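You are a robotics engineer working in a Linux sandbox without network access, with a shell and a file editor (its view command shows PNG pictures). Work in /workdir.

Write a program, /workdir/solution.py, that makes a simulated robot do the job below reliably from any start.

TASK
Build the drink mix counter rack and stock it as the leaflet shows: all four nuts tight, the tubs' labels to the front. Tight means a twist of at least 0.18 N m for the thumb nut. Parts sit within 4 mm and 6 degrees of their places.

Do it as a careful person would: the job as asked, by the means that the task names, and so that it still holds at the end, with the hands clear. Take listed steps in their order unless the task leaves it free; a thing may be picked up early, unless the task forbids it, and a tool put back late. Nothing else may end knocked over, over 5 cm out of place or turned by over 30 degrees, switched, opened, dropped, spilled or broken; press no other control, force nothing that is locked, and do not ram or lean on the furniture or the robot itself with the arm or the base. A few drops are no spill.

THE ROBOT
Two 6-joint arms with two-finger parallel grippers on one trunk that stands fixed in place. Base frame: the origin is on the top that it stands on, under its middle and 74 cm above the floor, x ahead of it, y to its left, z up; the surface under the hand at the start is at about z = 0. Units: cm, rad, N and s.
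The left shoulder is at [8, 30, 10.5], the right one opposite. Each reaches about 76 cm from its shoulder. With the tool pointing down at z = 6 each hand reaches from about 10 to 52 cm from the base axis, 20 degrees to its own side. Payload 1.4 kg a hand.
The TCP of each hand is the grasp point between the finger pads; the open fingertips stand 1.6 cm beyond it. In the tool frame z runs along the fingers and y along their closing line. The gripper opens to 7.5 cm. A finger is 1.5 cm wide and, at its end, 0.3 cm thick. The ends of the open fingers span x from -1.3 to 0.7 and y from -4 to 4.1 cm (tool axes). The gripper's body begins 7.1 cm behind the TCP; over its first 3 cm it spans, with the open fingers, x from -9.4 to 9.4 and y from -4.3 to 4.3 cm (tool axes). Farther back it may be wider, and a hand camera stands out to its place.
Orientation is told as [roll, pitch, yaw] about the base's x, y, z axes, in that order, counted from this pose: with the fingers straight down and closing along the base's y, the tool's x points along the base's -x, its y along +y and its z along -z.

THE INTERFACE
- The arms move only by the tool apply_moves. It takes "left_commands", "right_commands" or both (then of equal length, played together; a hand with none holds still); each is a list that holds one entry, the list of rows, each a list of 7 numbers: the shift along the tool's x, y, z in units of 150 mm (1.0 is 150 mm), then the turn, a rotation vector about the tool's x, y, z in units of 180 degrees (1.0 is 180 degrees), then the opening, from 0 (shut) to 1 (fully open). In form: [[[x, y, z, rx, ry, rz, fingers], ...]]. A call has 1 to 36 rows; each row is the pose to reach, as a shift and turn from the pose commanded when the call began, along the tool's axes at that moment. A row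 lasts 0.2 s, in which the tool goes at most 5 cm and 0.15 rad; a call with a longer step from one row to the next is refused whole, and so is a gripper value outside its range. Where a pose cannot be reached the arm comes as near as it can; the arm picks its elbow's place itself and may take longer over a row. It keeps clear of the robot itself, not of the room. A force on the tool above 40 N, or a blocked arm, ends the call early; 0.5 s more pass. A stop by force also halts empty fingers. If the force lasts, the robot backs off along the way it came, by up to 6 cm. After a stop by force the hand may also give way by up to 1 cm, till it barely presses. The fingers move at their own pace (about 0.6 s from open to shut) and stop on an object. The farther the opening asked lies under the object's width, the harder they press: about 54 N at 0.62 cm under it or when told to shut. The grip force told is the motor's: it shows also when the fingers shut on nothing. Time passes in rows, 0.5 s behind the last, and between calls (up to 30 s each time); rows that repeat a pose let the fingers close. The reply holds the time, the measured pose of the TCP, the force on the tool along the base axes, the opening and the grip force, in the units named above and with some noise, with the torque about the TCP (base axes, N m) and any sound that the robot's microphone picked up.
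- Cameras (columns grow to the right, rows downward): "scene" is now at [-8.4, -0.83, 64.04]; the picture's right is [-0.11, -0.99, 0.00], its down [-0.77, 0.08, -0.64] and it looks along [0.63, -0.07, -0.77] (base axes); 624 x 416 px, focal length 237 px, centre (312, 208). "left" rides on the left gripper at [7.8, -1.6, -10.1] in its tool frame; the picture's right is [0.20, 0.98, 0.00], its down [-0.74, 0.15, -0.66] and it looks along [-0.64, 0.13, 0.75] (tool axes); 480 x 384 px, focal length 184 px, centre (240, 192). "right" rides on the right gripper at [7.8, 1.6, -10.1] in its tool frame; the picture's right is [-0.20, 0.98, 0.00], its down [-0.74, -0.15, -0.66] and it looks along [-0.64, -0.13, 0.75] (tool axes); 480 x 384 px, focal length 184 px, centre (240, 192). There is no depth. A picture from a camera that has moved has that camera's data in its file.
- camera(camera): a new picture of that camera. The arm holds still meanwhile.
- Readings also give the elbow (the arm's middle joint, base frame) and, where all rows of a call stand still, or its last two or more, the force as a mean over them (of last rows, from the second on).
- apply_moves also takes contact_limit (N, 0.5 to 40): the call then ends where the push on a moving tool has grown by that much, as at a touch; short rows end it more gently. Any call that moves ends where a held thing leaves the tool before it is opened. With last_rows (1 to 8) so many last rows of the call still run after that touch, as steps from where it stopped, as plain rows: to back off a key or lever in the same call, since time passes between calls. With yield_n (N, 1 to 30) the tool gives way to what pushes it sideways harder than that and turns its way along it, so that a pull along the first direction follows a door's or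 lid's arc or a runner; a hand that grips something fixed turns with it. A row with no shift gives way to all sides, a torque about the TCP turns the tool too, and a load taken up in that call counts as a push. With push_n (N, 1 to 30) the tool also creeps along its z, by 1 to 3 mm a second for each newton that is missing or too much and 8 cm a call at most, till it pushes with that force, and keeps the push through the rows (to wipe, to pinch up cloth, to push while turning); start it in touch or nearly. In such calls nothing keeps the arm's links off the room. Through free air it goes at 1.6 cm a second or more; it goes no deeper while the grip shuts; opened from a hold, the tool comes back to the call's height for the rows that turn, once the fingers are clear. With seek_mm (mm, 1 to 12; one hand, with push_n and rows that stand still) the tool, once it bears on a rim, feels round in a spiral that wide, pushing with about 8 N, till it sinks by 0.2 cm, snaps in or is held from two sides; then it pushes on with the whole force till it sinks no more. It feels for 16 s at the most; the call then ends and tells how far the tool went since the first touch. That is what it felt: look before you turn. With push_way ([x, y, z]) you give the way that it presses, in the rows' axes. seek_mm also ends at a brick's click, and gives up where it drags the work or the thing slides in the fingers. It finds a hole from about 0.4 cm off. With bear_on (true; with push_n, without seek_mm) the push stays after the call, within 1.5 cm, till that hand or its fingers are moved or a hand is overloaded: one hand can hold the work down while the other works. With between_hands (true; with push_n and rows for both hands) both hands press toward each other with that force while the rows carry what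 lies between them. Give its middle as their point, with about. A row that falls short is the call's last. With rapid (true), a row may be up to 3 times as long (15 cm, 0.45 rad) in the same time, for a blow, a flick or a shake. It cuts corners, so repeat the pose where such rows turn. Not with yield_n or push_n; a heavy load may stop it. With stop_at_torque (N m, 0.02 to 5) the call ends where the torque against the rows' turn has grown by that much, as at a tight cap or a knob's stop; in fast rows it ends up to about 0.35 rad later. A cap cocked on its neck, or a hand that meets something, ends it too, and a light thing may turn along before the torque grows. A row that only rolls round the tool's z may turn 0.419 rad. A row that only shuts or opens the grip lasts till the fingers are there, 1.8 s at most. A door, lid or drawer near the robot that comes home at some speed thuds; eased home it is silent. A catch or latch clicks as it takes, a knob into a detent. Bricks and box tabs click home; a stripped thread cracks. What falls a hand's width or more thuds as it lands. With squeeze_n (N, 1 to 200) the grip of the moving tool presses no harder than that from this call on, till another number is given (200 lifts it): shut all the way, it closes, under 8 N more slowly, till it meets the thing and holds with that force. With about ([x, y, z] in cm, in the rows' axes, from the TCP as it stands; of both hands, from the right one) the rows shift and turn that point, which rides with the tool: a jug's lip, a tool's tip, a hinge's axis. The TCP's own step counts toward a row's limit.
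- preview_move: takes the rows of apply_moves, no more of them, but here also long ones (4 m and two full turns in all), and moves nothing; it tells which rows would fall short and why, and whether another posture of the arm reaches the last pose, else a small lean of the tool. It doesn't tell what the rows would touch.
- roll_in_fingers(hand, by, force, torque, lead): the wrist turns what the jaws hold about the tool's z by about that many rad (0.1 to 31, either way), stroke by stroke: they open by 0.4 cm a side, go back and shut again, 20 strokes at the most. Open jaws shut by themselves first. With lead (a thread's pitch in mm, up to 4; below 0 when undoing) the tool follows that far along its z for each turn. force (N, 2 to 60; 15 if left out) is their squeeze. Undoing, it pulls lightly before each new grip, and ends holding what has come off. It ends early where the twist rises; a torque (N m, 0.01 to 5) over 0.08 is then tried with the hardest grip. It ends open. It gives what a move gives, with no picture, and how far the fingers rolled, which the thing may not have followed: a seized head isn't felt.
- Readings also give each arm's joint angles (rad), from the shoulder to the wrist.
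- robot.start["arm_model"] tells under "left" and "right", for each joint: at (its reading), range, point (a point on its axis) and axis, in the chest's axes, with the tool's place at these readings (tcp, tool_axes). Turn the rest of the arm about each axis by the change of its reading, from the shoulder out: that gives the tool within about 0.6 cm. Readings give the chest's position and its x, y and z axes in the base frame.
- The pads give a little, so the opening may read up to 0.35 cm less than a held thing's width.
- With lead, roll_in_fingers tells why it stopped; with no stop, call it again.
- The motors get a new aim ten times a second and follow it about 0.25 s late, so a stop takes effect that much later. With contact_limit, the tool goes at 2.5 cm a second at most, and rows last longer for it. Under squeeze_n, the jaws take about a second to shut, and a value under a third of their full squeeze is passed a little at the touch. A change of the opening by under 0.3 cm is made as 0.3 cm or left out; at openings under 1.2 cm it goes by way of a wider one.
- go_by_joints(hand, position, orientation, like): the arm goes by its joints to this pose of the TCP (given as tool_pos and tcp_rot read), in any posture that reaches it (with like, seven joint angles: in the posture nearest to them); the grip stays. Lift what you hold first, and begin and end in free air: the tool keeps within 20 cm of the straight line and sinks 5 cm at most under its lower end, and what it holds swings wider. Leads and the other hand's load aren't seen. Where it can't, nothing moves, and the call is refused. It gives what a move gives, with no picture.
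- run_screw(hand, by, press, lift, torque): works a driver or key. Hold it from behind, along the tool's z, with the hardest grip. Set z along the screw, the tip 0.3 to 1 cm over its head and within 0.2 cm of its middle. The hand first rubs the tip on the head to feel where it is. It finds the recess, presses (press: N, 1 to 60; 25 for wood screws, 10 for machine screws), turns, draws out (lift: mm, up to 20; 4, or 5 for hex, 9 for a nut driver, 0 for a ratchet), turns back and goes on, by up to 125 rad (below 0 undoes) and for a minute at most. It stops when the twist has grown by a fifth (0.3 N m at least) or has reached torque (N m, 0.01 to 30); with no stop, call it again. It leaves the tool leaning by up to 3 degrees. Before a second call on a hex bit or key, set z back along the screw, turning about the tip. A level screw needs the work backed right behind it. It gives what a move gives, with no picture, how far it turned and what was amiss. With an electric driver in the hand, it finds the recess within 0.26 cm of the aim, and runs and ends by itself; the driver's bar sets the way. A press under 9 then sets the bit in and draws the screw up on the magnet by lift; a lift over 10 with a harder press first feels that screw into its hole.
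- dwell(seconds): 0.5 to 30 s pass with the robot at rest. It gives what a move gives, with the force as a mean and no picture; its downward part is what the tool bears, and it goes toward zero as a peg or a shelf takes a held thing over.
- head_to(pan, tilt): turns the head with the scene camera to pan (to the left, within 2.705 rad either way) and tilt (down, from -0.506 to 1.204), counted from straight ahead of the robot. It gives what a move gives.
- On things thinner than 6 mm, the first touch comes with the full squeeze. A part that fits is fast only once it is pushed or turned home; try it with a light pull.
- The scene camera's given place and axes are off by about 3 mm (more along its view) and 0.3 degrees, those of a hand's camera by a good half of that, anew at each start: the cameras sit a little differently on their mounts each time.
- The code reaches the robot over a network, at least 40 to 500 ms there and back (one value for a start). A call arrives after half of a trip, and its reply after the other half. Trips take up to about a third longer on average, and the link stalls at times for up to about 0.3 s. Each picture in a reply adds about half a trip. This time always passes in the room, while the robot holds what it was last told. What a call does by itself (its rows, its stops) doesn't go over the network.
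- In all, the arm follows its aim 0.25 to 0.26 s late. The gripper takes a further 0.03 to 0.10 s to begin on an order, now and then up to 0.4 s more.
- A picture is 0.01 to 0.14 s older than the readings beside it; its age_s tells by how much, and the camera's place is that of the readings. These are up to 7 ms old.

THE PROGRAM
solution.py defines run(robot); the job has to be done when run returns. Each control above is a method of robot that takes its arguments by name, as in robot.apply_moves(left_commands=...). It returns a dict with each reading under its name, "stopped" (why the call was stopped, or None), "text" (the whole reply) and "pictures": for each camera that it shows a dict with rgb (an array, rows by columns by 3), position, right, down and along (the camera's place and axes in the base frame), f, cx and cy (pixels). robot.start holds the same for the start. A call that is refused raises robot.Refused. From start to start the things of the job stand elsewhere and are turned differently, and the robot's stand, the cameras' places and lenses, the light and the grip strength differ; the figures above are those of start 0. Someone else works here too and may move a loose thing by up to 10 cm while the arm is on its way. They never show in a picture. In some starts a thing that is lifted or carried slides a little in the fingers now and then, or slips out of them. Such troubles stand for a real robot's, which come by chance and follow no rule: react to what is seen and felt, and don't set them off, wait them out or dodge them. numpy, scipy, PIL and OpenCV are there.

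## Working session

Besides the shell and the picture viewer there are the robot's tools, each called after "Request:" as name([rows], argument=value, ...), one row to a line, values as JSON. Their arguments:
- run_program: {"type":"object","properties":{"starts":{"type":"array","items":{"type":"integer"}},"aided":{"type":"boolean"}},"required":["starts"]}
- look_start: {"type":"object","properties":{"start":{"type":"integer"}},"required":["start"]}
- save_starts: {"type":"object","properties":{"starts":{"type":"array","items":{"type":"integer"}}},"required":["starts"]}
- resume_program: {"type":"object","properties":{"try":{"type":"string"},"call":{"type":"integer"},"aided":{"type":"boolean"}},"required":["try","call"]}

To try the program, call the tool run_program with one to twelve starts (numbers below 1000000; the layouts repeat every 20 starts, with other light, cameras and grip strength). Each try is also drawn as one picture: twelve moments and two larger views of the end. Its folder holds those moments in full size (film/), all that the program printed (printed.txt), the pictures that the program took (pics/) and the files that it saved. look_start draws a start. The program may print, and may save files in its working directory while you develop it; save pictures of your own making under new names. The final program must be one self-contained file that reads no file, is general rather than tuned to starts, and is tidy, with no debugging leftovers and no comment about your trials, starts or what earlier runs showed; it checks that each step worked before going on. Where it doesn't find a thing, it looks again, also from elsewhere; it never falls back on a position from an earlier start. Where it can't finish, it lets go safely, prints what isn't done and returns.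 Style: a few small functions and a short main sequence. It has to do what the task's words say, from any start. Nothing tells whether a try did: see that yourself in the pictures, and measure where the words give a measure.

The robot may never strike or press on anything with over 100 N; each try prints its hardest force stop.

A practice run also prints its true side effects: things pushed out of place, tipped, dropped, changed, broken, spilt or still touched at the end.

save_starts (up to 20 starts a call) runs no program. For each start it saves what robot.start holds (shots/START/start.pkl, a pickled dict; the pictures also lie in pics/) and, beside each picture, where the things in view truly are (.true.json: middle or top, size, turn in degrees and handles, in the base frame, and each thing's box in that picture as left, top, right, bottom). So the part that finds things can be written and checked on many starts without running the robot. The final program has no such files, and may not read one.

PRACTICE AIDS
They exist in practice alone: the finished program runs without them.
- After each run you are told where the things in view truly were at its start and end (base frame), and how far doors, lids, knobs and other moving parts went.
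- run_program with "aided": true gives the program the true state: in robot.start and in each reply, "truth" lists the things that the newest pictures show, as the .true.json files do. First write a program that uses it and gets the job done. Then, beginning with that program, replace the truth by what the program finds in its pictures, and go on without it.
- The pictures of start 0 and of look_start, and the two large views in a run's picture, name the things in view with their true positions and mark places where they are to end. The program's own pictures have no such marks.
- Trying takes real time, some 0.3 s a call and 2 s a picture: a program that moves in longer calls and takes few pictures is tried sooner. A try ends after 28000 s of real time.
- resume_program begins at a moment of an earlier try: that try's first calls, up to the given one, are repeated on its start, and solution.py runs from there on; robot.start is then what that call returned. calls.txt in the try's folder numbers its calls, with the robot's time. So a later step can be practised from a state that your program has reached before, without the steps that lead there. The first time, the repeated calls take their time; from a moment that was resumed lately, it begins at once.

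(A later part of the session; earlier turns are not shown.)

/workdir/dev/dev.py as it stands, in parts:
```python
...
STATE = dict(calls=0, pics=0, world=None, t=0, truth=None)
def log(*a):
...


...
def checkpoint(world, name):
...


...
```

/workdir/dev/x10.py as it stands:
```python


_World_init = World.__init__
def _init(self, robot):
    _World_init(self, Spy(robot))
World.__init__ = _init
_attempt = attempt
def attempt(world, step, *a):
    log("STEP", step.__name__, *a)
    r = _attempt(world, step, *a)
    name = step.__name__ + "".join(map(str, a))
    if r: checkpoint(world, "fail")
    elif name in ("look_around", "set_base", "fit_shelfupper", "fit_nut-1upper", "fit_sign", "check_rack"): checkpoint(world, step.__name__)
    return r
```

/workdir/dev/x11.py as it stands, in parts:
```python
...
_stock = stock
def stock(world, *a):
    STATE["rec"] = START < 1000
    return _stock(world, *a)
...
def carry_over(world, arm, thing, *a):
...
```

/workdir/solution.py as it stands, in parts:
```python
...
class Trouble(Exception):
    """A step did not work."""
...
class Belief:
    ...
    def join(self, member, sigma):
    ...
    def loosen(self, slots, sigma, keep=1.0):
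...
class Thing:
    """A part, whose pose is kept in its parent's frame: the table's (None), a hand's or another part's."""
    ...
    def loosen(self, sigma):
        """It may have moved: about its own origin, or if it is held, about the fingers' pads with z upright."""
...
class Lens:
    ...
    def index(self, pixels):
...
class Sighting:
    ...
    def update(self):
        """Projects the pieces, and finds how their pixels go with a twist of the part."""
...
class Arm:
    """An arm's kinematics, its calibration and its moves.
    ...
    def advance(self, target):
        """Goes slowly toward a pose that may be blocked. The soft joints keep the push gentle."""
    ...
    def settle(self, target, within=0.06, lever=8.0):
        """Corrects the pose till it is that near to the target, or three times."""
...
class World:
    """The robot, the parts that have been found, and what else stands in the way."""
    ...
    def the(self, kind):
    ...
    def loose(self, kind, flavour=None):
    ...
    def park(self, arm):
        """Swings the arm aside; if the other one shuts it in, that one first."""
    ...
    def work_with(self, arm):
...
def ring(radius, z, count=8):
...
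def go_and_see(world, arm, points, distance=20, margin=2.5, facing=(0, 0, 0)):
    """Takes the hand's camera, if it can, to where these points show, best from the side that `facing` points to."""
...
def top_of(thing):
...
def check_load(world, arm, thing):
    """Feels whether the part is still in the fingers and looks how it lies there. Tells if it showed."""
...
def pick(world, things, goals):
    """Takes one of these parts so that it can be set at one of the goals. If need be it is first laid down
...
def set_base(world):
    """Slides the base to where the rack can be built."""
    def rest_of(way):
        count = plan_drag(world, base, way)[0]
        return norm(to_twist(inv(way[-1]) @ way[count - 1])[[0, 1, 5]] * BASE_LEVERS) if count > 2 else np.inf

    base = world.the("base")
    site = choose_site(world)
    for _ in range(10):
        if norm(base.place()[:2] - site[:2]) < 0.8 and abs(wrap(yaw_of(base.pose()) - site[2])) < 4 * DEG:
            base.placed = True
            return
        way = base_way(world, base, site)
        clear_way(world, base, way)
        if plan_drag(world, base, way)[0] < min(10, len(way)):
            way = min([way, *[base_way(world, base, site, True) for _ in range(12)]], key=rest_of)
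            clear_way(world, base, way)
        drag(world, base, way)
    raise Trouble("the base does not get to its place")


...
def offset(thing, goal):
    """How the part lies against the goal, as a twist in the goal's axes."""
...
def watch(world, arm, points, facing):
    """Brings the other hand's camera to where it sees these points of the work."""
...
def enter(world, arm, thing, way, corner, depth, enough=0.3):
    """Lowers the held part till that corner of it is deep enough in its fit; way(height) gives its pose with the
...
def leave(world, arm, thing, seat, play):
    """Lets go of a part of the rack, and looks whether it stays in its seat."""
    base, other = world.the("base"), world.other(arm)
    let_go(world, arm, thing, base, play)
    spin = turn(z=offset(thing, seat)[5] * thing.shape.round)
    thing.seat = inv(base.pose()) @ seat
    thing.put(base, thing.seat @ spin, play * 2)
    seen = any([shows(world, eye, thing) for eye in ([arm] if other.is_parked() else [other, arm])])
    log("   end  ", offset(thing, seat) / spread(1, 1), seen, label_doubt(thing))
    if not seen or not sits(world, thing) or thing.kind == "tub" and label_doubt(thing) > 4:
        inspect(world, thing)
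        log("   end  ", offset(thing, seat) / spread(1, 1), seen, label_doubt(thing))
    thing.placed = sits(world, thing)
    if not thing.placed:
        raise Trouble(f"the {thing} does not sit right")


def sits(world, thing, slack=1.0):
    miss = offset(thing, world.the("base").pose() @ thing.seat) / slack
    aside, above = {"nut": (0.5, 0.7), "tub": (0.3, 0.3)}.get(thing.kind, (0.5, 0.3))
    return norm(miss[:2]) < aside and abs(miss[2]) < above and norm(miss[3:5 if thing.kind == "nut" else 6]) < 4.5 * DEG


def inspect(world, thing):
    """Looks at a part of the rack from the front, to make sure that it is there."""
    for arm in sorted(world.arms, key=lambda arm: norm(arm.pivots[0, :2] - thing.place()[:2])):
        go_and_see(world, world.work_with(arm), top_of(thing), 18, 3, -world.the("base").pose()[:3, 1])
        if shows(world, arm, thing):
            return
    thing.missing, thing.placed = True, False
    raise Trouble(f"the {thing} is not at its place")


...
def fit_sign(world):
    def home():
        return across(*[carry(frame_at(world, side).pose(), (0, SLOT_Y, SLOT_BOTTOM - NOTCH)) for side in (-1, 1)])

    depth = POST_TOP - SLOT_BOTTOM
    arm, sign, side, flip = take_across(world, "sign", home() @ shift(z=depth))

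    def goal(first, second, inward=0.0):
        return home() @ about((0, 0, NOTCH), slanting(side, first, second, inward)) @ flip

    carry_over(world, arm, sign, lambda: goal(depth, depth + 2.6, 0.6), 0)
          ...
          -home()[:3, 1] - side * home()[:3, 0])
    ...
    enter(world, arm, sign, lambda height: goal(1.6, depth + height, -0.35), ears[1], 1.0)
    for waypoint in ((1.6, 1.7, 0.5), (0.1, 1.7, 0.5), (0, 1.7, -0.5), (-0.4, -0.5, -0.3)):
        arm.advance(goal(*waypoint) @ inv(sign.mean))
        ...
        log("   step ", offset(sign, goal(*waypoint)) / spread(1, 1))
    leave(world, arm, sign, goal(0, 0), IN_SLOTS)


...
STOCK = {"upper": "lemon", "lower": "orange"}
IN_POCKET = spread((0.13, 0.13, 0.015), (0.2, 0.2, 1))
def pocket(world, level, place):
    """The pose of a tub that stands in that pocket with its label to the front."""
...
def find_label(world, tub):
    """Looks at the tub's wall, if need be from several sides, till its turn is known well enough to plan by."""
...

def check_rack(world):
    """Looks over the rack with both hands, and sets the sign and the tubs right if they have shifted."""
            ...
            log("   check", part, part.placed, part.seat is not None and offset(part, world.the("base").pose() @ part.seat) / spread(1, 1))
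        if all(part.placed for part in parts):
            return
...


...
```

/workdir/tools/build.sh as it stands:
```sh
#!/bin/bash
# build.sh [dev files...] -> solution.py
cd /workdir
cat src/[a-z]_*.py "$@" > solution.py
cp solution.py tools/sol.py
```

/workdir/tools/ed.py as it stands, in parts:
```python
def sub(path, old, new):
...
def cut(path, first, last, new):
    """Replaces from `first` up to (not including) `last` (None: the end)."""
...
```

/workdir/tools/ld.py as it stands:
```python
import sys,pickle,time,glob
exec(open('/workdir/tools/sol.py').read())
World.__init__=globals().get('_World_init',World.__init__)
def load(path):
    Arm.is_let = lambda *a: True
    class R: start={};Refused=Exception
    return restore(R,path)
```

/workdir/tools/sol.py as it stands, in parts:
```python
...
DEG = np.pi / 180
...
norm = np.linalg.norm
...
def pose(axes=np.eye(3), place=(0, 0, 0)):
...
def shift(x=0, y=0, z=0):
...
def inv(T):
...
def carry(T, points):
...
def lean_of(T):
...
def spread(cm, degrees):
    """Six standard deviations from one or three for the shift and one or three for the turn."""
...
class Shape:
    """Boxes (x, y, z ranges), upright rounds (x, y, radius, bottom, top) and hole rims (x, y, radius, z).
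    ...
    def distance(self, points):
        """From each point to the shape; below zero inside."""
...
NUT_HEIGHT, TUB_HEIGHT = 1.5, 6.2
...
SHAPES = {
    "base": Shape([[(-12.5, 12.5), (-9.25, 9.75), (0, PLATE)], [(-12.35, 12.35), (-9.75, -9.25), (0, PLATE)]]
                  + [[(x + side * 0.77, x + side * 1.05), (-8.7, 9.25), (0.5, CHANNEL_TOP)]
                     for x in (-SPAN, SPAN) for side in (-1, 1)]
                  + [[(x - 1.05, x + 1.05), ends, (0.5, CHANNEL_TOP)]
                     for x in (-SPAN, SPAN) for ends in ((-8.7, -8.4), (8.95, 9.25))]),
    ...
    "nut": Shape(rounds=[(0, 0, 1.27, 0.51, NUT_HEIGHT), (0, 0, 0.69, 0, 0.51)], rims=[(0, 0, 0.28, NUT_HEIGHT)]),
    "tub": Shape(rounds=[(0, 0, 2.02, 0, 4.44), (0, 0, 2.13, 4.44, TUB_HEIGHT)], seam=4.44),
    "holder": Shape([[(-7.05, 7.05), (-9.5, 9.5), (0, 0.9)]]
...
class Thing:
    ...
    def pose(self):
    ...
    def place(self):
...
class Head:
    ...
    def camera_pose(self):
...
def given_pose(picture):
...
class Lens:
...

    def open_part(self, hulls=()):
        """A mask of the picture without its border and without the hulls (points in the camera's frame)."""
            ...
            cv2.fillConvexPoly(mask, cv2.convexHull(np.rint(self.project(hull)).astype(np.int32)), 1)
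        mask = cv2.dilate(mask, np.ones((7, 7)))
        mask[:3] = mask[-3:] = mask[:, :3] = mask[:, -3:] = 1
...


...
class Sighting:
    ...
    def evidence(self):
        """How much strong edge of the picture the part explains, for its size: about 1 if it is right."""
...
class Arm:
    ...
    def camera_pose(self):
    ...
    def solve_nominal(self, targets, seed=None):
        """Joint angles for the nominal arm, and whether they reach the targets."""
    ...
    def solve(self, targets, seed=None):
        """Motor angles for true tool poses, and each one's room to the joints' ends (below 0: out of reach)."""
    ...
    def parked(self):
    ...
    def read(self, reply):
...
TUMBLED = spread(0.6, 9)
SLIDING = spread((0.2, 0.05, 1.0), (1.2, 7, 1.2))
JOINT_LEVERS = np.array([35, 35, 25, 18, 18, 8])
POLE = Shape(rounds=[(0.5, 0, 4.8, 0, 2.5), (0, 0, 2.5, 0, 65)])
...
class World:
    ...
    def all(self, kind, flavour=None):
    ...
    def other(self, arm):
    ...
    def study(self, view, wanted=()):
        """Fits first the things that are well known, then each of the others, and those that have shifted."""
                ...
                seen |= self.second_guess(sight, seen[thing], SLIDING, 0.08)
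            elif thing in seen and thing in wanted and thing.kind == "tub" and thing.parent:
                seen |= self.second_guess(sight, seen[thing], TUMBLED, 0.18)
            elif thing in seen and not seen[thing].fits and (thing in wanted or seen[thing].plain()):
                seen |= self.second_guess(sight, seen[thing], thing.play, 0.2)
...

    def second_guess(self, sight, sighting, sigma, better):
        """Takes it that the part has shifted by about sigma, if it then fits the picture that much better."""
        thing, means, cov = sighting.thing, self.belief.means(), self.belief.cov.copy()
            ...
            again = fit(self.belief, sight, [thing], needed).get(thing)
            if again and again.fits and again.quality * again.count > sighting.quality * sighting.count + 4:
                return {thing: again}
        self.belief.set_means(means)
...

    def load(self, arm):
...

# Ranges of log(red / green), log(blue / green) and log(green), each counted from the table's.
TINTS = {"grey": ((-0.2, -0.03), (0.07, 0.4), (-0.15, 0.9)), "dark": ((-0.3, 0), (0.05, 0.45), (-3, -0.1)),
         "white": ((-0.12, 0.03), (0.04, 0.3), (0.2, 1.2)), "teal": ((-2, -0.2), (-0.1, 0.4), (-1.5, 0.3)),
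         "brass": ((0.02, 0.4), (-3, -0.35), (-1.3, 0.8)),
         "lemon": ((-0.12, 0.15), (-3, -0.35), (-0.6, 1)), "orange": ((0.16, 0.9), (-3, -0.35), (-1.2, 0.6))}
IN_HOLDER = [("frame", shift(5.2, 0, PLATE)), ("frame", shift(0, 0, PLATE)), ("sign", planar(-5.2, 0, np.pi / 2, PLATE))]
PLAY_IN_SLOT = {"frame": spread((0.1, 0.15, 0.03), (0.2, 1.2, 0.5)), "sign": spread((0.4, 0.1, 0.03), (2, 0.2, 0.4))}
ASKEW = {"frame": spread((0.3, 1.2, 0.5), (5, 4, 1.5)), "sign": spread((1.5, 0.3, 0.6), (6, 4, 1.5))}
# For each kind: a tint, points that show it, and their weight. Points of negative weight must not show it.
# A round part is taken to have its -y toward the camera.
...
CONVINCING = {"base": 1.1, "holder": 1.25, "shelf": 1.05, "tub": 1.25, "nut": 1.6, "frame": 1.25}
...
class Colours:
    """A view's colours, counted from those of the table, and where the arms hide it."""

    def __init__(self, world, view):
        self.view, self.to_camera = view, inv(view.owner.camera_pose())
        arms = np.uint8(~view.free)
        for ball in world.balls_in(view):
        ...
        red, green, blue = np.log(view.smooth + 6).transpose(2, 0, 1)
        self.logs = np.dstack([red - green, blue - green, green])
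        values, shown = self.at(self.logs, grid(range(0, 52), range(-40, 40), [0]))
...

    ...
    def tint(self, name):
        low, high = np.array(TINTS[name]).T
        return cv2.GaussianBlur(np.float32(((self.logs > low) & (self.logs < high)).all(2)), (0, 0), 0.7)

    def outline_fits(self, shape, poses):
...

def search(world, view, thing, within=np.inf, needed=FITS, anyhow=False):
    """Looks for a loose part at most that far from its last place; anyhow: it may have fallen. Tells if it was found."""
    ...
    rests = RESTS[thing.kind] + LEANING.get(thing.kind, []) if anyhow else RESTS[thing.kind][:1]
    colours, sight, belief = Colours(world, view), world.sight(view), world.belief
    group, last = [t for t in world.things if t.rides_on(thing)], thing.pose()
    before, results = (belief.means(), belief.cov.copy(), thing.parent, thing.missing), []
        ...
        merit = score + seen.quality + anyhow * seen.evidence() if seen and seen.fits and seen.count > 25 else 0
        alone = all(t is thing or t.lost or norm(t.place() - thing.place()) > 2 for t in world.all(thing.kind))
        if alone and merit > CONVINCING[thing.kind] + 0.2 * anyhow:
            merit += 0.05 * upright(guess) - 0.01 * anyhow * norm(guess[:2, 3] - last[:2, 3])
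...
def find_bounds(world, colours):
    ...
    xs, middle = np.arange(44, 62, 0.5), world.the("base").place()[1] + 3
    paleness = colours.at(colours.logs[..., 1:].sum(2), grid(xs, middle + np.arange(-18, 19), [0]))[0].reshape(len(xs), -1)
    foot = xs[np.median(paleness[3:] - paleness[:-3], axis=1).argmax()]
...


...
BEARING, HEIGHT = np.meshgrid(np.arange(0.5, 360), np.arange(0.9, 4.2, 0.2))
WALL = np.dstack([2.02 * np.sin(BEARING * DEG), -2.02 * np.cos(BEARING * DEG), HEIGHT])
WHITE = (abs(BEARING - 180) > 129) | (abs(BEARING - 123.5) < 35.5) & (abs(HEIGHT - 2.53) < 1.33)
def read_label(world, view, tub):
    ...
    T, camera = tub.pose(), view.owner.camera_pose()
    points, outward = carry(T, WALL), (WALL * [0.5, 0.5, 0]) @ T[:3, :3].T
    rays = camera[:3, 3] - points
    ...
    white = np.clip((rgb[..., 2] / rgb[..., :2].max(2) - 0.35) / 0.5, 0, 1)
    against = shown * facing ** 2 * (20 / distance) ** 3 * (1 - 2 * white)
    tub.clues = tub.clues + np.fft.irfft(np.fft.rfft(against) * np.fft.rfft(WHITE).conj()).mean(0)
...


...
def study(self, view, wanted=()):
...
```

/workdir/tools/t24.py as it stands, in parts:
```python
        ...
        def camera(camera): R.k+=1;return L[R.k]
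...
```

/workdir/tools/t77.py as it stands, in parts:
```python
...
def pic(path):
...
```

```bash
cd /workdir; python3 - <<'EOF'
exec(open('tools/ed.py').read())
sub('e','''# Ranges of log(red / green), log(blue / green) and log(green), each counted from the table's.''',
'''# Ranges of log(red / green), log(blue / green), log(green) and of a hue that tells yellow from orange, each counted
# from the table's.''')
sub('e','''         "lemon": ((-0.12, 0.15), (-3, -0.35), (-0.6, 1)), "orange": ((0.16, 0.9), (-3, -0.35), (-1.2, 0.6))}''',
'''         "lemon": ((-0.12, 0.3), (-3, -0.3), (-0.6, 1), (-1, 0.01)),
         "orange": ((0.1, 0.9), (-3, -0.3), (-1.2, 0.8), (0.01, 1))}''')
sub('e','''np.dstack([red - green, blue - green, green])''','''np.dstack([red - green, blue - green, green, red - green + 0.2 * (blue - green)])''')
sub('e','''        low, high = np.array(TINTS[name]).T
        return cv2.GaussianBlur(np.float32(((self.logs > low) & (self.logs < high)).all(2)), (0, 0), 0.7)''',
'''        low, high = np.array(TINTS[name]).T
        logs = self.logs[..., :len(low)]
        return cv2.GaussianBlur(np.float32(((logs > low) & (logs < high)).all(2)), (0, 0), 0.7)''')
sub('e','''colours.logs[..., 1:].sum(2)''','''colours.logs[..., 1:3].sum(2)''')
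sub('a','''rounds=[(0, 0, 2.02, 0, 4.44), (0, 0, 2.13, 4.44, TUB_HEIGHT)], seam=4.44)''','''rounds=[(0, 0, 2.04, 0, 4.9), (0, 0, 2.14, 4.9, TUB_HEIGHT)], seam=4.9)''')
EOF
tools/build.sh dev/dev.py dev/x10.py; grep -E "^\[(503|505|512|517|521|525) " runs/044_start1021/dev.txt | grep " fit " | cut -c1-100; grep -nE "^(503|505|512|517|521|525)\b" runs/044_start1021/calls.txt | cut -c1-150; ls runs/044_start1021/pics/*.png | wc -l;  ls runs/044_start1021/pics/*.png | sed -n '195,215p' | xargs -n1 basename | tr '\n' ' '
```

```text
[503 1148s]   o188 right d0.02,0.14 fit 481/571  
[505 1156s]   o189 right d0.02,0.04 fit 48/225 tub:52:0.87 
[512 1179s]   o192 right d0.02,0.09 fit 312/312  
[517 1194s]   o194 right d0.03,0.10 fit 278/278  
[521 1214s]   o195 left d0.04,0.24 fit 1125/1125  
[525 1233s]   o196 right d0.07,0.13 fit 209/256 tub:47:0.09 
503:503 1148.2 s camera
505:505 1156.5 s camera
512:512 1179.6 s camera
517:517 1194.7 s camera
521:521 1213.9 s camera
525:525 1233.7 s camera
356
532_right.png 533_left.png 536_right.png 537_left.png 542_right.png 544_right.png 550_right.png 556_right.png 558_right.png 560_right.png 563_scene.png 565_right.png 568_scene.png 570_right.png 574_left.png 578_right.png 580_right.png 583_right.png 585_right.png 590_right.png 593_right.png 
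```

```bash
cd /workdir; cd runs/044_start1021; python3 ../../tools/mont.py ../../view/m.png 2 1.0 pics/556_right.png pics/565_right.png pics/570_right.png pics/578_right.png; cd ../..; cat > tools/t79.py <<'EOF'
exec(open('/workdir/tools/t77.py').read().split("if __name__")[0])
def hand_view(w,path):
    p=pic(path); arm=w.left if 'left' in path else w.right
    arm.q=arm.solve_nominal((given_pose(p)@inv(arm.mount))[None])[0][0]; o=w.other(arm); o.q=o.solve(o.parked())[0][0]; arm.gap=1
    return arm.view(p)
if __name__=='__main__':
  for n,at in (('565',(34.08,-28.73,2.23)),('570',(34.47,-28.91,1.95))):
    w=load('/workdir/runs/044_start1021/state_fit_sign.pkl')
    tub=min(w.all('tub','lemon'),key=lambda t:norm(t.place()-[48.4,-4.5,0])); tub.mean=shift(*at); tub.missing=True
    view=hand_view(w,f'/workdir/runs/044_start1021/pics/{n}_right'); w.study(view)
    _fit=fit
    def fit(*a,**k):
        r=_fit(*a,**k); s=r.get(tub)
        if s: print('    fit',tub.place(),round(lean_of(tub.pose())/DEG),s.count,round(s.quality,2),s.fits,round(s.evidence(),2))
        return r
    _lp=Colours.likely_poses
    def lp(self,*a):
        for g,s in _lp(self,*a): print('  guess',g[:3,3],round(lean_of(g)/DEG),round(s,2)); yield g,s
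    Colours.likely_poses=lp
    print(n,search(w,view,tub,4.5,anyhow=True),tub.place()); fit=_fit; Colours.likely_poses=_lp
EOF
python3 tools/t79.py 2>&1 | head -50
```

```text
  guess [ 31.8 -32.4   0. ] 0 0.48
  guess [ 33.6 -28.2   0. ] 0 0.31
  guess [ 34.8  -28.8    2.04] 89 0.69
  guess [ 32.4  -27.6    2.04] 89 0.78
  guess [ 36.   -31.8    2.04] 89 0.64
  guess [ 30.6  -31.2    2.04] 89 0.31
  guess [ 33.6  -30.     2.04] 89 0.31
  guess [ 30.   -27.6    0.63] 18 0.59
  guess [ 31.8  -32.4    0.63] 18 0.31
  guess [ 32.4  -28.8    0.63] 18 0.38
  guess [ 30.   -27.6    0.63] 18 0.48
  guess [ 31.8  -32.4    0.63] 18 0.31
  guess [ 31.8  -32.4    1.31] 40 0.44
  guess [ 30.6  -28.8    1.31] 40 0.37
  guess [ 30.6  -28.8    1.31] 40 0.36
  guess [ 32.4  -32.4    1.31] 40 0.4
  guess [ 32.4  -31.8    1.31] 40 0.31
  guess [ 32.4  -30.     1.85] 65 0.69
  guess [ 34.8  -33.     1.85] 65 0.46
  guess [ 33.6  -27.6    1.85] 65 0.44
  guess [ 32.4  -30.     1.85] 65 0.4
  guess [ 30.   -27.6    1.85] 65 0.51
    fit [ 31.8 -32.4   0. ] 0 49 0.24 False -0.57
    fit [ 33.6 -28.2   0. ] 0 49 0.04 False -0.86
    fit [ 34.5  -28.84   2.03] 90 50 0.76 True 0.25
    fit [ 32.4  -27.6    2.04] 89 52 0.12 False -0.81
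    fit [ 36.   -31.8    2.04] 89 53 0.13 False -0.83
    fit [ 30.6  -31.2    2.04] 89 36 0.17 False -0.71
    fit [ 33.6  -30.     2.04] 89 27 0.11 False -0.68
    fit [ 30.   -27.6    0.63] 18 33 0.15 False -0.64
    fit [ 31.8  -32.4    0.63] 18 49 0.18 False -0.73
    fit [ 32.4  -28.8    0.63] 18 34 0.03 False -0.69
    fit [ 30.   -27.6    0.63] 18 50 0.1 False -0.99
    fit [ 31.8  -32.4    0.63] 18 34 0.18 False -0.47
    fit [ 31.8  -32.4    1.31] 40 44 0.11 False -0.64
    fit [ 30.6  -28.8    1.31] 40 49 0.18 False -0.78
    fit [ 30.6  -28.8    1.31] 40 40 0.15 False -0.89
    fit [ 32.4  -32.4    1.31] 40 40 0.18 False -0.56
    fit [ 32.4  -31.8    1.31] 40 49 0.04 False -0.88
    fit [ 34.17 -29.08   2.19] 83 53 0.66 True -0.05
    fit [ 34.8  -33.     1.85] 65 50 0.12 False -0.75
    fit [ 33.6  -27.6    1.85] 65 49 0.12 False -0.94
    fit [ 32.4  -30.     1.85] 65 32 0.19 False -0.63
    fit [ 30.   -27.6    1.85] 65 42 0.26 False -0.65
565 True [ 34.5  -28.84   2.03]
  guess [ 31.8 -32.4   0. ] 0 0.45
  guess [ 34.8  -28.8    2.04] 89 0.55
  guess [ 30.6  -27.6    2.04] 89 0.84
  guess [ 36.   -31.8    2.04] 89 0.66
  guess [ 34.8  -30.     2.04] 89 0.46
```

View /workdir/view/m.png

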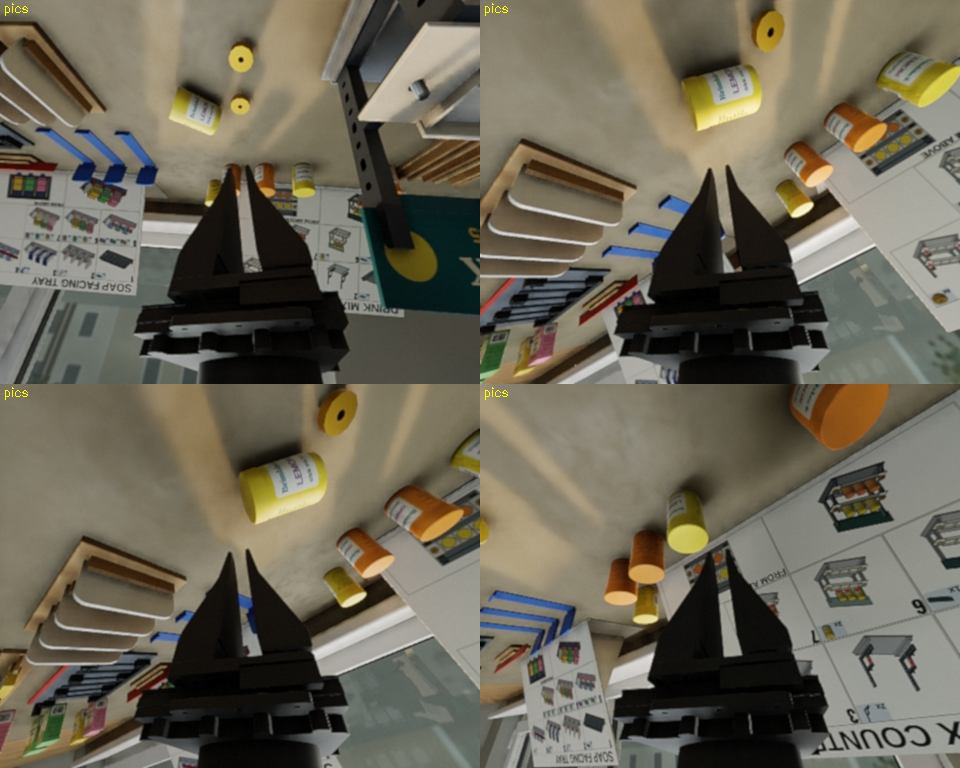

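```bash
cd /workdir; cat > tools/t80.py <<'EOF'
import sys
src=open('/workdir/tools/t79.py').read().split("if __name__")[0]
exec(src)
if sys.argv[1]=='old':
    SHAPES['tub']=Shape(rounds=[(0, 0, 2.02, 0, 4.44), (0, 0, 2.13, 4.44, TUB_HEIGHT)], seam=4.44)
    TINTS['lemon']=((-0.12, 0.15), (-3, -0.35), (-0.6, 1))
for n,at,within in (('565',(34.08,-28.73,2.23),4.5),('570',(34.47,-28.91,1.95),4.5),('556',(34.81,-25.35,15),18)):
    out=[]
    for k in range(5):
        w=load('/workdir/runs/044_start1021/state_fit_sign.pkl')
        tub=min(w.all('tub','lemon'),key=lambda t:norm(t.place()-[48.4,-4.5,0])); tub.mean=shift(*at); tub.missing=True
        view=hand_view(w,f'/workdir/runs/044_start1021/pics/{n}_right'); w.study(view)
        ok=search(w,view,tub,within,anyhow=True); out.append(str(tub.place().round(0)) if ok else '-')
    print(n,*out)
EOF
python3 tools/t80.py old & python3 tools/t80.py new > /tmp/new.txt; wait; echo; cat /tmp/new.txt
```

```text
Traceback (most recent call last):
Traceback (most recent call last):
  File "/workdir/tools/t80.py", line 3, in <module>
    exec(src)
    ~~~~^^^^^
  File "/workdir/tools/t80.py", line 3, in <module>
    exec(src)
    ~~~~^^^^^
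  File "<string>", line 1
  File "<string>", line 1
    exec(open('/workdir/tools/t77.py').read().split("
SyntaxError: unterminated string literal (detected at line 1)
SyntaxError: unterminated string literal (detected at line 1)
```

```bash
cd /workdir; cat >> tools/ld.py <<'EOF'
import json
from PIL import Image
def pic(path):
    j=json.load(open(path+'.json')); j['rgb']=np.array(Image.open(path+'.png').convert('RGB')); return j
def hand_view(w,path):
    p=pic(path); arm=w.left if 'left' in path else w.right
    arm.q=arm.solve_nominal((given_pose(p)@inv(arm.mount))[None])[0][0]; o=w.other(arm); o.q=o.solve(o.parked())[0][0]; arm.gap=1
    return arm.view(p)
EOF
sed -i '2,3d' tools/t80.py; sed -i "1a exec(open('/workdir/tools/ld.py').read())" tools/t80.py; python3 tools/t80.py old & python3 tools/t80.py new > /tmp/new.txt; wait; echo; cat /tmp/new.txt
```

```text
565 [ 34. -29.   2.] [ 34. -29.   2.] - - [ 34. -29.   2.]
570 [ 35. -29.   2.] [ 35. -29.   2.] [ 35. -29.   2.] [ 35. -29.   2.] [ 35. -29.   2.]
556 [ 46. -13.   2.] [ 46. -13.   2.] [ 46. -13.   2.] [ 46. -13.   2.] [ 46. -13.   2.]

565 [ 35. -29.   2.] [ 35. -29.   2.] [ 35. -29.   2.] [ 35. -29.   2.] [ 35. -29.   2.]
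570 [ 35. -29.   2.] [ 35. -29.   2.] [ 35. -29.   2.] [ 35. -29.   2.] -
556 [ 45. -13.   1.] [ 45. -13.   1.] [ 45. -13.   1.] [ 45. -13.   1.] [ 45. -13.   1.]
```

```bash
cd /workdir; cat > tools/t81.py <<'EOF'
exec(open('/workdir/tools/ld.py').read())
n,at,within='556',(34.81,-25.35,15),18
w=load('/workdir/runs/044_start1021/state_fit_sign.pkl')
tub=min(w.all('tub','lemon'),key=lambda t:norm(t.place()-[48.4,-4.5,0])); tub.mean=shift(*at); tub.missing=True
view=hand_view(w,f'/workdir/runs/044_start1021/pics/{n}_right'); w.study(view)
_fit=fit; G=[]
def fit(*a,**k):
    g=tub.pose(); r=_fit(*a,**k); s=r.get(tub)
    sc=min(G,key=lambda x:norm(x[0]-g))[1]
    if s and s.quality>.45: print('    fit',g[:3,3],'->',tub.place(),round(lean_of(tub.pose())/DEG),tub.pose()[:3,2],s.count,'score',round(sc,2),round(s.quality,2),s.fits,round(s.evidence(),2))
    return r
_lp=Colours.likely_poses
def lp(self,*a):
    for g,s in _lp(self,*a): G.append((g,s)); print('g',g[:3,3].round(0),round(lean_of(g)/DEG),round(s,2),end='; '); yield g,s
Colours.likely_poses=lp
print(n,search(w,view,tub,within,anyhow=True),tub.place())
C=Colours(w,view); cv2.imwrite('/workdir/view/a.png',cv2.resize(np.hstack([view.rgb[30:230,120:360,::-1],np.dstack([np.uint8(C.tint('lemon')*255)]*3)[30:230,120:360]]),None,fx=2,fy=2))
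EOF
python3 tools/t81.py
```

```text
g [ 45. -14.   0.] 0 0.48; g [ 51. -31.   0.] 0 0.39; g [ 30. -32.   0.] 0 0.49; g [ 30. -26.   0.] 0 0.37; g [ 45. -13.   2.] 89 0.87; g [ 48. -17.   2.] 89 0.86; g [ 51. -18.   2.] 89 0.69; g [ 32. -28.   2.] 89 0.78; g [ 31. -34.   2.] 89 0.36; g [ 45. -13.   1.] 18 0.96; g [ 45. -13.   1.] 18 0.87; g [ 43. -14.   1.] 18 0.58; g [ 28. -32.   1.] 18 0.53; g [ 49. -32.   1.] 18 0.48; g [ 45. -13.   1.] 40 0.99; g [ 43. -14.   1.] 40 1.0; g [ 45. -12.   1.] 40 0.66; g [ 45. -16.   1.] 40 0.83; g [ 45. -12.   1.] 40 0.62; g [ 45. -12.   2.] 65 0.95; g [ 43. -14.   2.] 65 0.98; g [ 45. -16.   2.] 65 1.0; g [ 49. -16.   2.] 65 0.61; g [ 50. -17.   2.] 65 0.68;     fit [ 45.  -13.8   0. ] -> [ 48.14 -12.61   0.  ] 0 [-0. -0.  1.] 42 score 0.48 0.98 True 0.51
    fit [ 45.   -13.2    2.04] -> [ 45.95 -13.18   2.06] 81 [0.96 0.24 0.15] 37 score 0.87 0.73 True 0.14
    fit [ 51.   -18.     2.04] -> [ 51.   -18.     2.04] 89 [0.   1.   0.02] 10 score 0.69 0.5 False -0.14
    fit [ 32.4  -27.6    2.04] -> [ 34.13 -28.82   2.07] 89 [-0.51 -0.86  0.02] 42 score 0.78 0.69 True 0.12
    fit [ 30.6  -34.2    2.04] -> [ 31.1  -34.24   2.03] 91 [ 0.53  0.85 -0.01] 50 score 0.36 0.84 True 0.14
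    fit [ 45.   -13.2    0.63] -> [ 45.32 -13.28   1.08] 31 [0.5  0.11 0.86] 32 score 0.96 0.66 True 0.1
    fit [ 45.   -13.2    0.63] -> [ 45.   -13.2    0.63] 18 [-0.27 -0.15  0.95] 50 score 0.87 0.48 False -0.49
    fit [ 45.   -13.2    1.31] -> [ 45.18 -13.36   1.32] 40 [0.63 0.16 0.76] 41 score 0.99 0.76 True 0.33
    fit [ 42.6  -14.4    1.31] -> [ 42.6  -14.4    1.31] 40 [0.62 0.17 0.77] 45 score 1.0 0.51 False -0.61
    fit [ 45.   -12.     1.85] -> [ 45.04 -12.25   1.68] 54 [ 0.8  -0.    0.59] 48 score 0.95 0.65 True -0.05
    fit [ 50.4  -17.4    1.85] -> [ 50.4  -17.4    1.85] 65 [-0.23  0.88  0.42] 21 score 0.68 0.52 False -0.26
556 True [ 45.18 -13.36   1.32]
```

View /workdir/view/a.png

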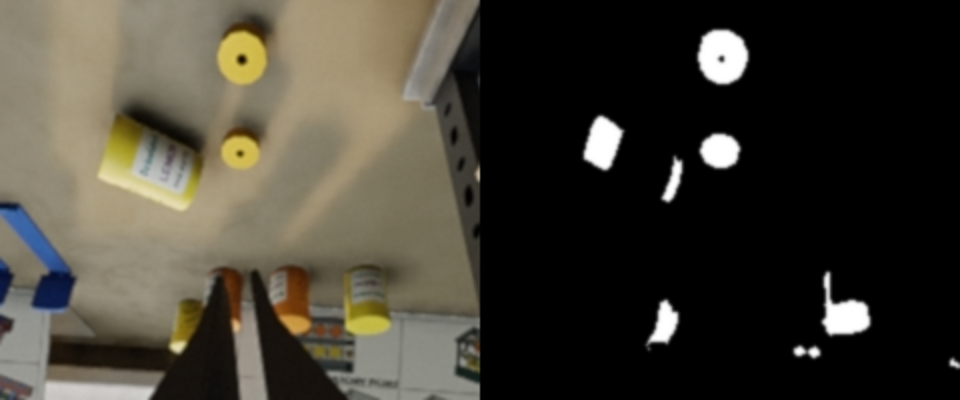

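```bash
cd /workdir; cp -r src /tmp/src_044; python3 - <<'EOF'
exec(open('tools/ed.py').read())
sub('e','''    """A view's colours, counted from those of the table, and where the arms hide it."""

    def __init__(self, world, view):
        self.view, self.to_camera = view, inv(view.owner.camera_pose())
''','''    """A view's colours, counted from those of the table, and where the arms hide it. Known parts have no tint."""

    def __init__(self, world, view, known=()):
        self.view, self.to_camera = view, inv(view.owner.camera_pose())
        hulls = [carry(self.to_camera @ thing.pose(), thing.shape.middles) for thing in known]
        self.unexplained = view.open_part([hull for hull in hulls if hull[:, 2].min() > 3], 3)
''')
sub('e','''np.float32(((logs > low) & (logs < high)).all(2)), (0, 0), 0.7)''','''np.float32(((logs > low) & (logs < high)).all(2) & self.unexplained), (0, 0), 0.7)''')
sub('b','''    def open_part(self, hulls=()):''','''    def open_part(self, hulls=(), brush=7):''')
sub('b','''np.ones((7, 7)))''','''np.ones((brush, brush)))''')
sub('e','''    colours, sight, belief = Colours(world, view), world.sight(view), world.belief
''','''    known = [t for t in world.things if anyhow and t.shape.round and t is not thing and not t.lost]
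    colours, sight, belief = Colours(world, view, known), world.sight(view), world.belief
''')
sub('e','''        alone = all(t is thing or t.lost or norm(t.place() - thing.place()) > 2 for t in world.all(thing.kind))
        if alone and merit > CONVINCING[thing.kind] + 0.2 * anyhow:''','''        if merit > CONVINCING[thing.kind] + 0.2 * anyhow and is_apart(world, thing):''')
sub('e','''def search(world, view, thing''','''def is_apart(world, thing):
    """Whether the part lies clear of the others of its kind."""
    core = carry(thing.pose(), (thing.shape.points + thing.shape.centre) / 2)
    return all(t is thing or t.lost or t.shape.distance(carry(inv(t.pose()), core)).min() > 0.2 for t in world.all(thing.kind))


def search(world, view, thing''')
# label
sub('e','''WALL = np.dstack([2.02 * np.sin(BEARING * DEG), -2.02 * np.cos(BEARING * DEG), HEIGHT])''','''WALL = np.dstack([2.1 * np.sin(BEARING * DEG), -2.1 * np.cos(BEARING * DEG), HEIGHT])''')
sub('e','''points, outward = carry(T, WALL), (WALL * [0.5, 0.5, 0]) @ T[:3, :3].T''','''points, outward = carry(T, WALL), (WALL * [1, 1, 0] / 2.1) @ T[:3, :3].T''')
sub('e','''    against = shown * facing ** 2 * (20 / distance) ** 3 * (1 - 2 * white)''','''    against = shown * facing * np.minimum(1, 22 / distance) ** 3 * (1 - 2 * white)''')
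sub('e','''ASKEW = {"frame": spread((0.3, 1.2, 0.5), (5, 4, 1.5)), "sign": spread((1.5, 0.3, 0.6), (6, 4, 1.5))}
''','')
sub('d','''JOINT_LEVERS =''','''ASKEW = {"frame": spread((0.3, 1.2, 0.5), (5, 4, 1.5)), "sign": spread((1.5, 0.3, 0.6), (6, 4, 1.5)),
         "shelf": spread((0.3, 0.3, 0.6), (4, 3, 1.5)), "tub": TUMBLED}
JOINT_LEVERS =''')
cut('d','''            elif thing in seen and thing in wanted and thing.kind == "tub"''','''            elif thing in seen and not seen''','''            elif thing in seen and thing in wanted and thing.kind in ASKEW and thing.parent:
                seen |= (self.second_guess(sight, seen[thing], 2 * thing.play, 0.1)
                         or self.second_guess(sight, seen[thing], ASKEW[thing.kind], 0.15, 6 * thing.shape.round))
''')
sub('d','''    def second_guess(self, sight, sighting, sigma, better):
        """Takes it that the part has shifted by about sigma, if it then fits the picture that much better."""''','''    def second_guess(self, sight, sighting, sigma, better, lean=0):
        """Takes it that the part has shifted by about sigma, if it then fits the picture that much better and
        leans by at least so many degrees."""''')
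sub('d','''            if again and again.fits and again.quality * again.count > sighting.quality * sighting.count + 4:
''','''            if (again and again.fits and again.quality * again.count > sighting.quality * sighting.count + 4
                    and lean_of(thing.pose()) >= lean * DEG):
''')
EOF
tools/build.sh dev/dev.py dev/x10.py; python3 tools/t80.py new & python3 tools/t24.py 'runs/008_start1*' > /tmp/new.txt; wait; cat /tmp/new.txt
```

```text
565 [ 35. -29.   2.] [ 35. -29.   2.] [ 35. -29.   2.] [ 35. -29.   2.] [ 35. -29.   2.]
570 [ 35. -29.   2.] [ 35. -29.   2.] [ 35. -29.   2.] [ 35. -29.   2.] [ 35. -29.   2.]
556 [ 34. -29.   2.] [ 34. -29.   2.] [ 34. -29.   2.] [ 34. -29.   2.] [ 34. -29.   2.]
100 1 [] [1.4 1.3 1.3 1.3 1.1 1.1 1.2 1.4 1.3 1.2 1.2 1.2 1.2] 10.7
101 1 [] [0.3 0.5 0.5 0.5 0.4 0.5 0.7 0.6 0.5 0.1 0.1 0.1 0.3] 11.9
102 3 [] [0.2 0.3 0.2 0.6 0.9 0.7 0.4 0.2 0.2 0.2 0.2 0.2 0.3] 13.8
103 1 [] [0.4 0.3 0.3 0.1 0.2 0.2 0.2 0.1 0.2 0.3 0.3 0.4 0.2] 8.9
104 1 [] [0.3 0.4 0.5 0.4 0.3 0.2 0.3 0.3 0.4 0.3 0.3 0.4 0.3] 4.9
105 2 [] [0.7 0.8 1.  1.1 0.9 0.9 0.9 1.2 1.  0.6 0.6 0.6 0.6] 7.3
106 1 [] [0.4 0.5 0.3 0.5 0.7 0.3 0.2 0.1 0.2 0.8 0.9 1.1 0.7] 5.4
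108 1 [] [0.4 0.5 0.4 0.4 0.8 0.7 0.5 0.5 0.6 0.2 0.2 0.3 0.3] 5.7
110 3 ['nut'] [0.3 0.1 0.1 0.1 0.2 0.2 0.2 0.2 0.3 0.3 0.3 0.3] 6.2
113 1 [] [1.4 1.1 1.  1.1 1.3 1.2 0.9 1.3 1.4 1.5 1.5 1.5 1.7] 5.1
115 1 [] [0.6 0.7 0.9 0.5 0.7 0.7 0.7 0.6 0.7 0.7 0.5 0.5 0.5] 4.7
119 1 [] [0.3 0.5 0.5 0.9 1.2 0.9 1.5 0.6 0.6 0.4 0.5 0.4 0.4] 5.1
```

```bash
cd /workdir; python3 - <<'EOF'
exec(open('tools/ed.py').read())
cut('h','''    for waypoint in ((1.6, 1.7, 0.5), (0.1, 1.7, 0.5), (0, 1.7, -0.5)''','''    leave(world, arm, sign''','''    for outward in (0.6, 0.9, 1.2):
        for waypoint in ((1.6, 1.7, 0.5), (0.1, 1.7, 0.5), (0, 1.7, -outward), (-0.4, -0.5, -outward)):
            arm.advance(goal(*waypoint) @ inv(sign.mean))
            check_load(world, arm, sign)
            log("   step ", offset(sign, goal(*waypoint)) / spread(1, 1))
        if offset(sign, goal(0, 0))[2] < 0.35:
            break
''')
sub('h','''    thing.seat = inv(base.pose()) @ seat
''','''    thing.seat, thing.clues = inv(base.pose()) @ seat, 0.15 * thing.clues
''')
sub('h','''{"nut": (0.5, 0.7), "tub": (0.3, 0.3)}''','''{"nut": (0.5, 0.7), "tub": (0.27, 0.3)}''')
sub('h','''< 4.5 * DEG''','''< 4 * DEG''')
sub('h','''        go_and_see(world, world.work_with(arm), top_of(thing), 18, 3, -world.the("base").pose()[:3, 1])''',
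'''        go_and_see(world, world.work_with(arm), top_of(thing), 18, 3, [0, 0, 0.6] - world.the("base").pose()[:3, 1])''')
cut('j','''def stock(''',None,'''def watch_tub(world, arm, tub, goal):
    """Brings the other hand's camera to the front of the pocket, best where it sees the tub swing in the fingers."""
    front, closing = -goal[:3, 1], (goal @ inv(tub.mean))[:3, 1]
    along = closing * np.sign(closing @ (front - [0, arm.sign, 0]))
    watch(world, arm, carry(goal, np.r_[ring(2.2, 2), ring(2.2, 7)]), front + along + [0, 0, 1])


def centre_in_pocket(world, arm, tub, goal):
    """Moves the held tub, just clear of the floor, till it hangs straight over the middle of its pocket."""
    for _ in range(7):
        arm.settle(shift(z=0.15) @ goal() @ inv(tub.mean), 0.1)
        check_load(world, arm, tub)
        miss = offset(tub, goal())
        log("   floor", miss / spread(1, 1))
        if norm(miss[:3]) > 0.9 or norm(miss[:2]) < 0.12 and miss[2] < 0.3 and norm(miss[3:]) < 1.5 * DEG:
            break
    if norm(miss[:3]) > 0.6:
        raise Trouble(f"the {tub} does not go down into its pocket")


def stock(world, level, place):
    """Sets a tub of the right flavour into that pocket, with its label to the front."""
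    def goal():
        return pocket(world, level, place)

    def way(height):
        return shift(z=height + 1.4) @ goal()

    if (tub := world.at("tub", goal())) and tub.placed:
        return
    tubs = world.loose("tub", STOCK[level])
    for tub in tubs:
        find_label(world, tub)
    _, tub, arm, _, _ = pick(world, tubs, [(goal(), 0)])
    carry_over(world, arm, tub, lambda: way(0), 0)
    watch_tub(world, arm, tub, goal())
    enter(world, arm, tub, way, (0, 0, 0), 1.1, 0.7)
    centre_in_pocket(world, arm, tub, goal)
    leave(world, arm, tub, goal(), IN_POCKET)
''')
cut('k','''def check_rack(world):''','''        if all(part.placed for part in parts):''','''def look_over(world, parts):
    """Measures these parts of the rack afresh, from both sides and from the head. Returns those that showed."""
    def shown_to(eye):
        return [part for part, sighting in world.study(world.view(eye), parts).items() if sighting.fits]

    front, middles, shown = -world.the("base").pose()[:3, 1], np.array([top_of(part).mean(0) for part in parts]), []
    for part in parts:
        part.loosen(part.play)
        part.clues = 0.3 * part.clues
    for arm in world.arms:
        for ahead, up in ((2.5, 1), (1, 1.5)):
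            go_and_see(world, world.work_with(arm), middles, 23, 4, ahead * front + [0, 0.8 * arm.sign, up])
            shown += shown_to(arm)
    world.park(arm)
    shown_to(world.head)
    return shown


def check_rack(world):
    """Looks over the rack, and sets the sign and the tubs right if they have shifted."""
    parts = world.all("sign") + world.all("tub")
    for _ in range(3):
        placed = [part for part in parts if part.placed]
        shown = look_over(world, placed)
        for part in placed:
            if part not in shown or not sits(world, part, 1.2):
                inspect(world, part)
            part.placed = sits(world, part, 1.2)
            log("   check", part, part.placed, offset(part, world.the("base").pose() @ part.seat) / spread(1, 1))
''')
EOF
cat > dev/x13.py <<'EOF'


# records the filter's inputs while tubs are stocked, for replays
EVENTS = []
def _event(*e):
    if STATE.get("ev"): EVENTS.append(e)
_note = Arm.note_pose
def note_pose(self, T, seed):
    _event("pose", self.side, T, seed, self.gap); _note(self, T, seed)
Arm.note_pose = note_pose
_view = World.view
def view(self, owner):
    p = self.robot.camera(camera=owner.side)["pictures"][owner.side]
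    v = owner.view(p)
    if STATE.get("ev"):
        _event("view", owner.side, {**{k: p[k] for k in ("f", "cx", "cy", "position", "right", "down", "along")}, "png": cv2.imencode(".png", p["rgb"])[1]}, STATE["truth"])
    return v
World.view = view
_study2 = World.study
def study(self, view, wanted=()):
    _event("study", [self.things.index(t) for t in wanted], STATE["pics"] + 1); return _study2(self, view, wanted)
World.study = study
def _wrap(name, what):
    f = globals()[name]
    def g(world, *a, **k):
        _event(name, *what(world, *a)); return f(world, *a, **k)
    g.__name__ = name; globals()[name] = g
_wrap("check_load", lambda w, arm, t: (arm.side, w.things.index(t)))
_wrap("leave", lambda w, arm, t, seat, play: (arm.side, w.things.index(t), seat))
_wrap("let_go", lambda w, arm, t, parent, play: (arm.side, w.things.index(t), parent is None))
_wrap("look_over", lambda w, parts: ([w.things.index(t) for t in parts],))
_bo = back_off
def back_off(world, arm):
    _event("opened"); _bo(world, arm); _event("backed")
_clasp = Thing.clasp
def clasp(self, arm, grasp, play):
    _event("clasp", arm.side, STATE["things"].index(self) if STATE.get("ev") else 0, grasp); _clasp(self, arm, grasp, play)
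Thing.clasp = clasp
_attempt3 = attempt
def attempt(world, step, *a):
    name = step.__name__ + "".join(map(str, a))
    if step.__name__ not in ("stock", "check_rack"): return _attempt3(world, step, *a)
    STATE.pop("things", 0); STATE["ev"] = 0; checkpoint(world, "pre_" + name); EVENTS.clear(); STATE.update(ev=1, things=world.things)
    try: return _attempt3(world, step, *a)
    finally:
        STATE["ev"] = 0; STATE.pop("things", 0); pickle.dump(EVENTS, open(f"ev_{name}.pkl", "wb"))
EOF
sed -i 's/STATE\["rec"\] = START < 1000/pass/' dev/x11.py
tools/build.sh dev/dev.py dev/x10.py dev/x11.py dev/x13.py; python3 -c "
import ast;ast.parse(open('solution.py').read())"; cat tools/dryall.sh; sed -n 1,60p tools/dry.py 2>/dev/null | head -70
```

```text
#!/bin/bash
cd /workdir; export OMP_NUM_THREADS=1 OPENBLAS_NUM_THREADS=1
echo ${@:-$(seq 0 19)} | tr ' ' '\n' | xargs -P 2 -I{} sh -c 'timeout 280 python3 tools/dry.py {} 2>&1 | grep -v ^checkpoint | tail -n 8 | grep -v "^missing" | cut -c1-220'
"""Dry run: perfect perception and execution, to test planning on a saved start."""
import sys,pickle,time,glob,json,os
exec(open('/workdir/tools/sol.py').read())
N=int(sys.argv[1]); VERB=len(sys.argv)>2
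start=pickle.load(open(f'/workdir/shots/{N}/start.pkl','rb'))
truth=json.load(open(glob.glob(f'/workdir/shots/{N}/pics/*scene*.true.json')[0]))
truth=truth if isinstance(truth,list) else truth.get('things',truth)
class Refused(Exception): pass
class R: pass
R.start=start; R.Refused=Refused
T0=time.time(); ROWS=[0]; EV=[]
def log(*a):
    s=' '.join(map(str,a))
    if VERB: print(f'{time.time()-T0:.0f}',s)
    if s.startswith(('TROUBLE','drag','move_on_table')) or 'plan' in s: EV.append(s)
World.__init__=_World_init; w=World(R); w.view=lambda a:None; w.study=lambda *a:{}
SEED=int(os.environ.get('SEED',0)); rng=np.random.default_rng(N+100+1000*SEED); RANDOM=np.random.default_rng(SEED)
for a in w.arms:
    a.mean[:3]=np.array([1.4,.35*a.sign,-.3])+rng.normal(size=3)*.3; a.mean[3:6]=rng.normal(size=3)*.5*DEG
    a.mean[12:18]=np.array([0,0,0,2,0,0])*DEG+rng.normal(size=6)*np.array([.6,.6,.6,1.5,1.5,4])*DEG
expect_parts(w); parts=[t for t in w.things if t.missing]; w.surveyed=True
for k,fl,T,e in truth_list(truth):
    t=next((t for t in parts if t.kind==k and t.flavour==fl and t.missing),None)
    if t: t.mean=planar(*T[:2,3],yaw_of(T)); t.missing=False; t.confirmed=True
h=w.all('holder')[0]
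sg=[T for k,fl,T,e in truth_list(truth) if k=='sign'][0]
fr=min([T for k,fl,T,e in truth_list(truth) if k=='frame'],key=lambda T:norm(T[:3,3]-sg[:3,3]))
h.mean=planar(*fr[:2,3],yaw_of(fr)); h.missing=False
if carry(inv(h.mean),sg[:3,3])[0]>0: print('holder flipped?')
if any(t.missing for t in parts): print('missing',[str(t) for t in parts if t.missing])
for t in parts:
    if t.missing: t.missing=False; t.mean=planar(22+rng.random()*8,30+rng.random()*6,0)
find_bounds(w,Colours(w,w.head.view(start['pictures']['scene'])))
def move(aims,**o):
    for a,rows in aims.items(): a.q=np.array(rows[-1])-0; a.lead=np.zeros(6); ROWS[0]+=len(rows)+3
def follow(self,path,free=True,**o):
    self.q=np.array(path[-1]); ROWS[0]+=len(path)+3
Arm.follow=follow
def is_let(self,T,gap):
    Q=self.solve([T@shift(z=.6)])[0]; g=self.own_gaps(Q,self.balls(Q,gap))[0]
    if g<1.5: log('   asked',round(g,2))
    return g>0.5
Arm.is_let=is_let
def grip(self,gap,force=200):
    self.opening=min(gap,FULL_GAP); self.gap=self.opening; ROWS[0]+=5
    if gap==0:
        t=min(w.things,key=lambda t:t.shape.distance(carry(inv(t.pose()),[self.pose()[:3,3]+self.pose()[:3,2]]))[0]); self.gap=GRIPS[t.kind].least
Arm.grip=grip
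holds_it=lambda a,t:True
search=lambda *a,**k:True
shows=lambda w,a,t:True
label_doubt=lambda t:0
def search_near(w,place,things,*a):
    for t in things: t.missing=False
    return []
def drag(w,base,way):
    count,holds=plan_drag(w,base,way); log('drag',count,'of',len(way))
    if count<min(3,len(way)): raise Trouble('the hands cannot slide the base on')
    w.park(w.right)
    for arm,g in zip(w.arms,holds): close_in(w,arm,base,g)
```

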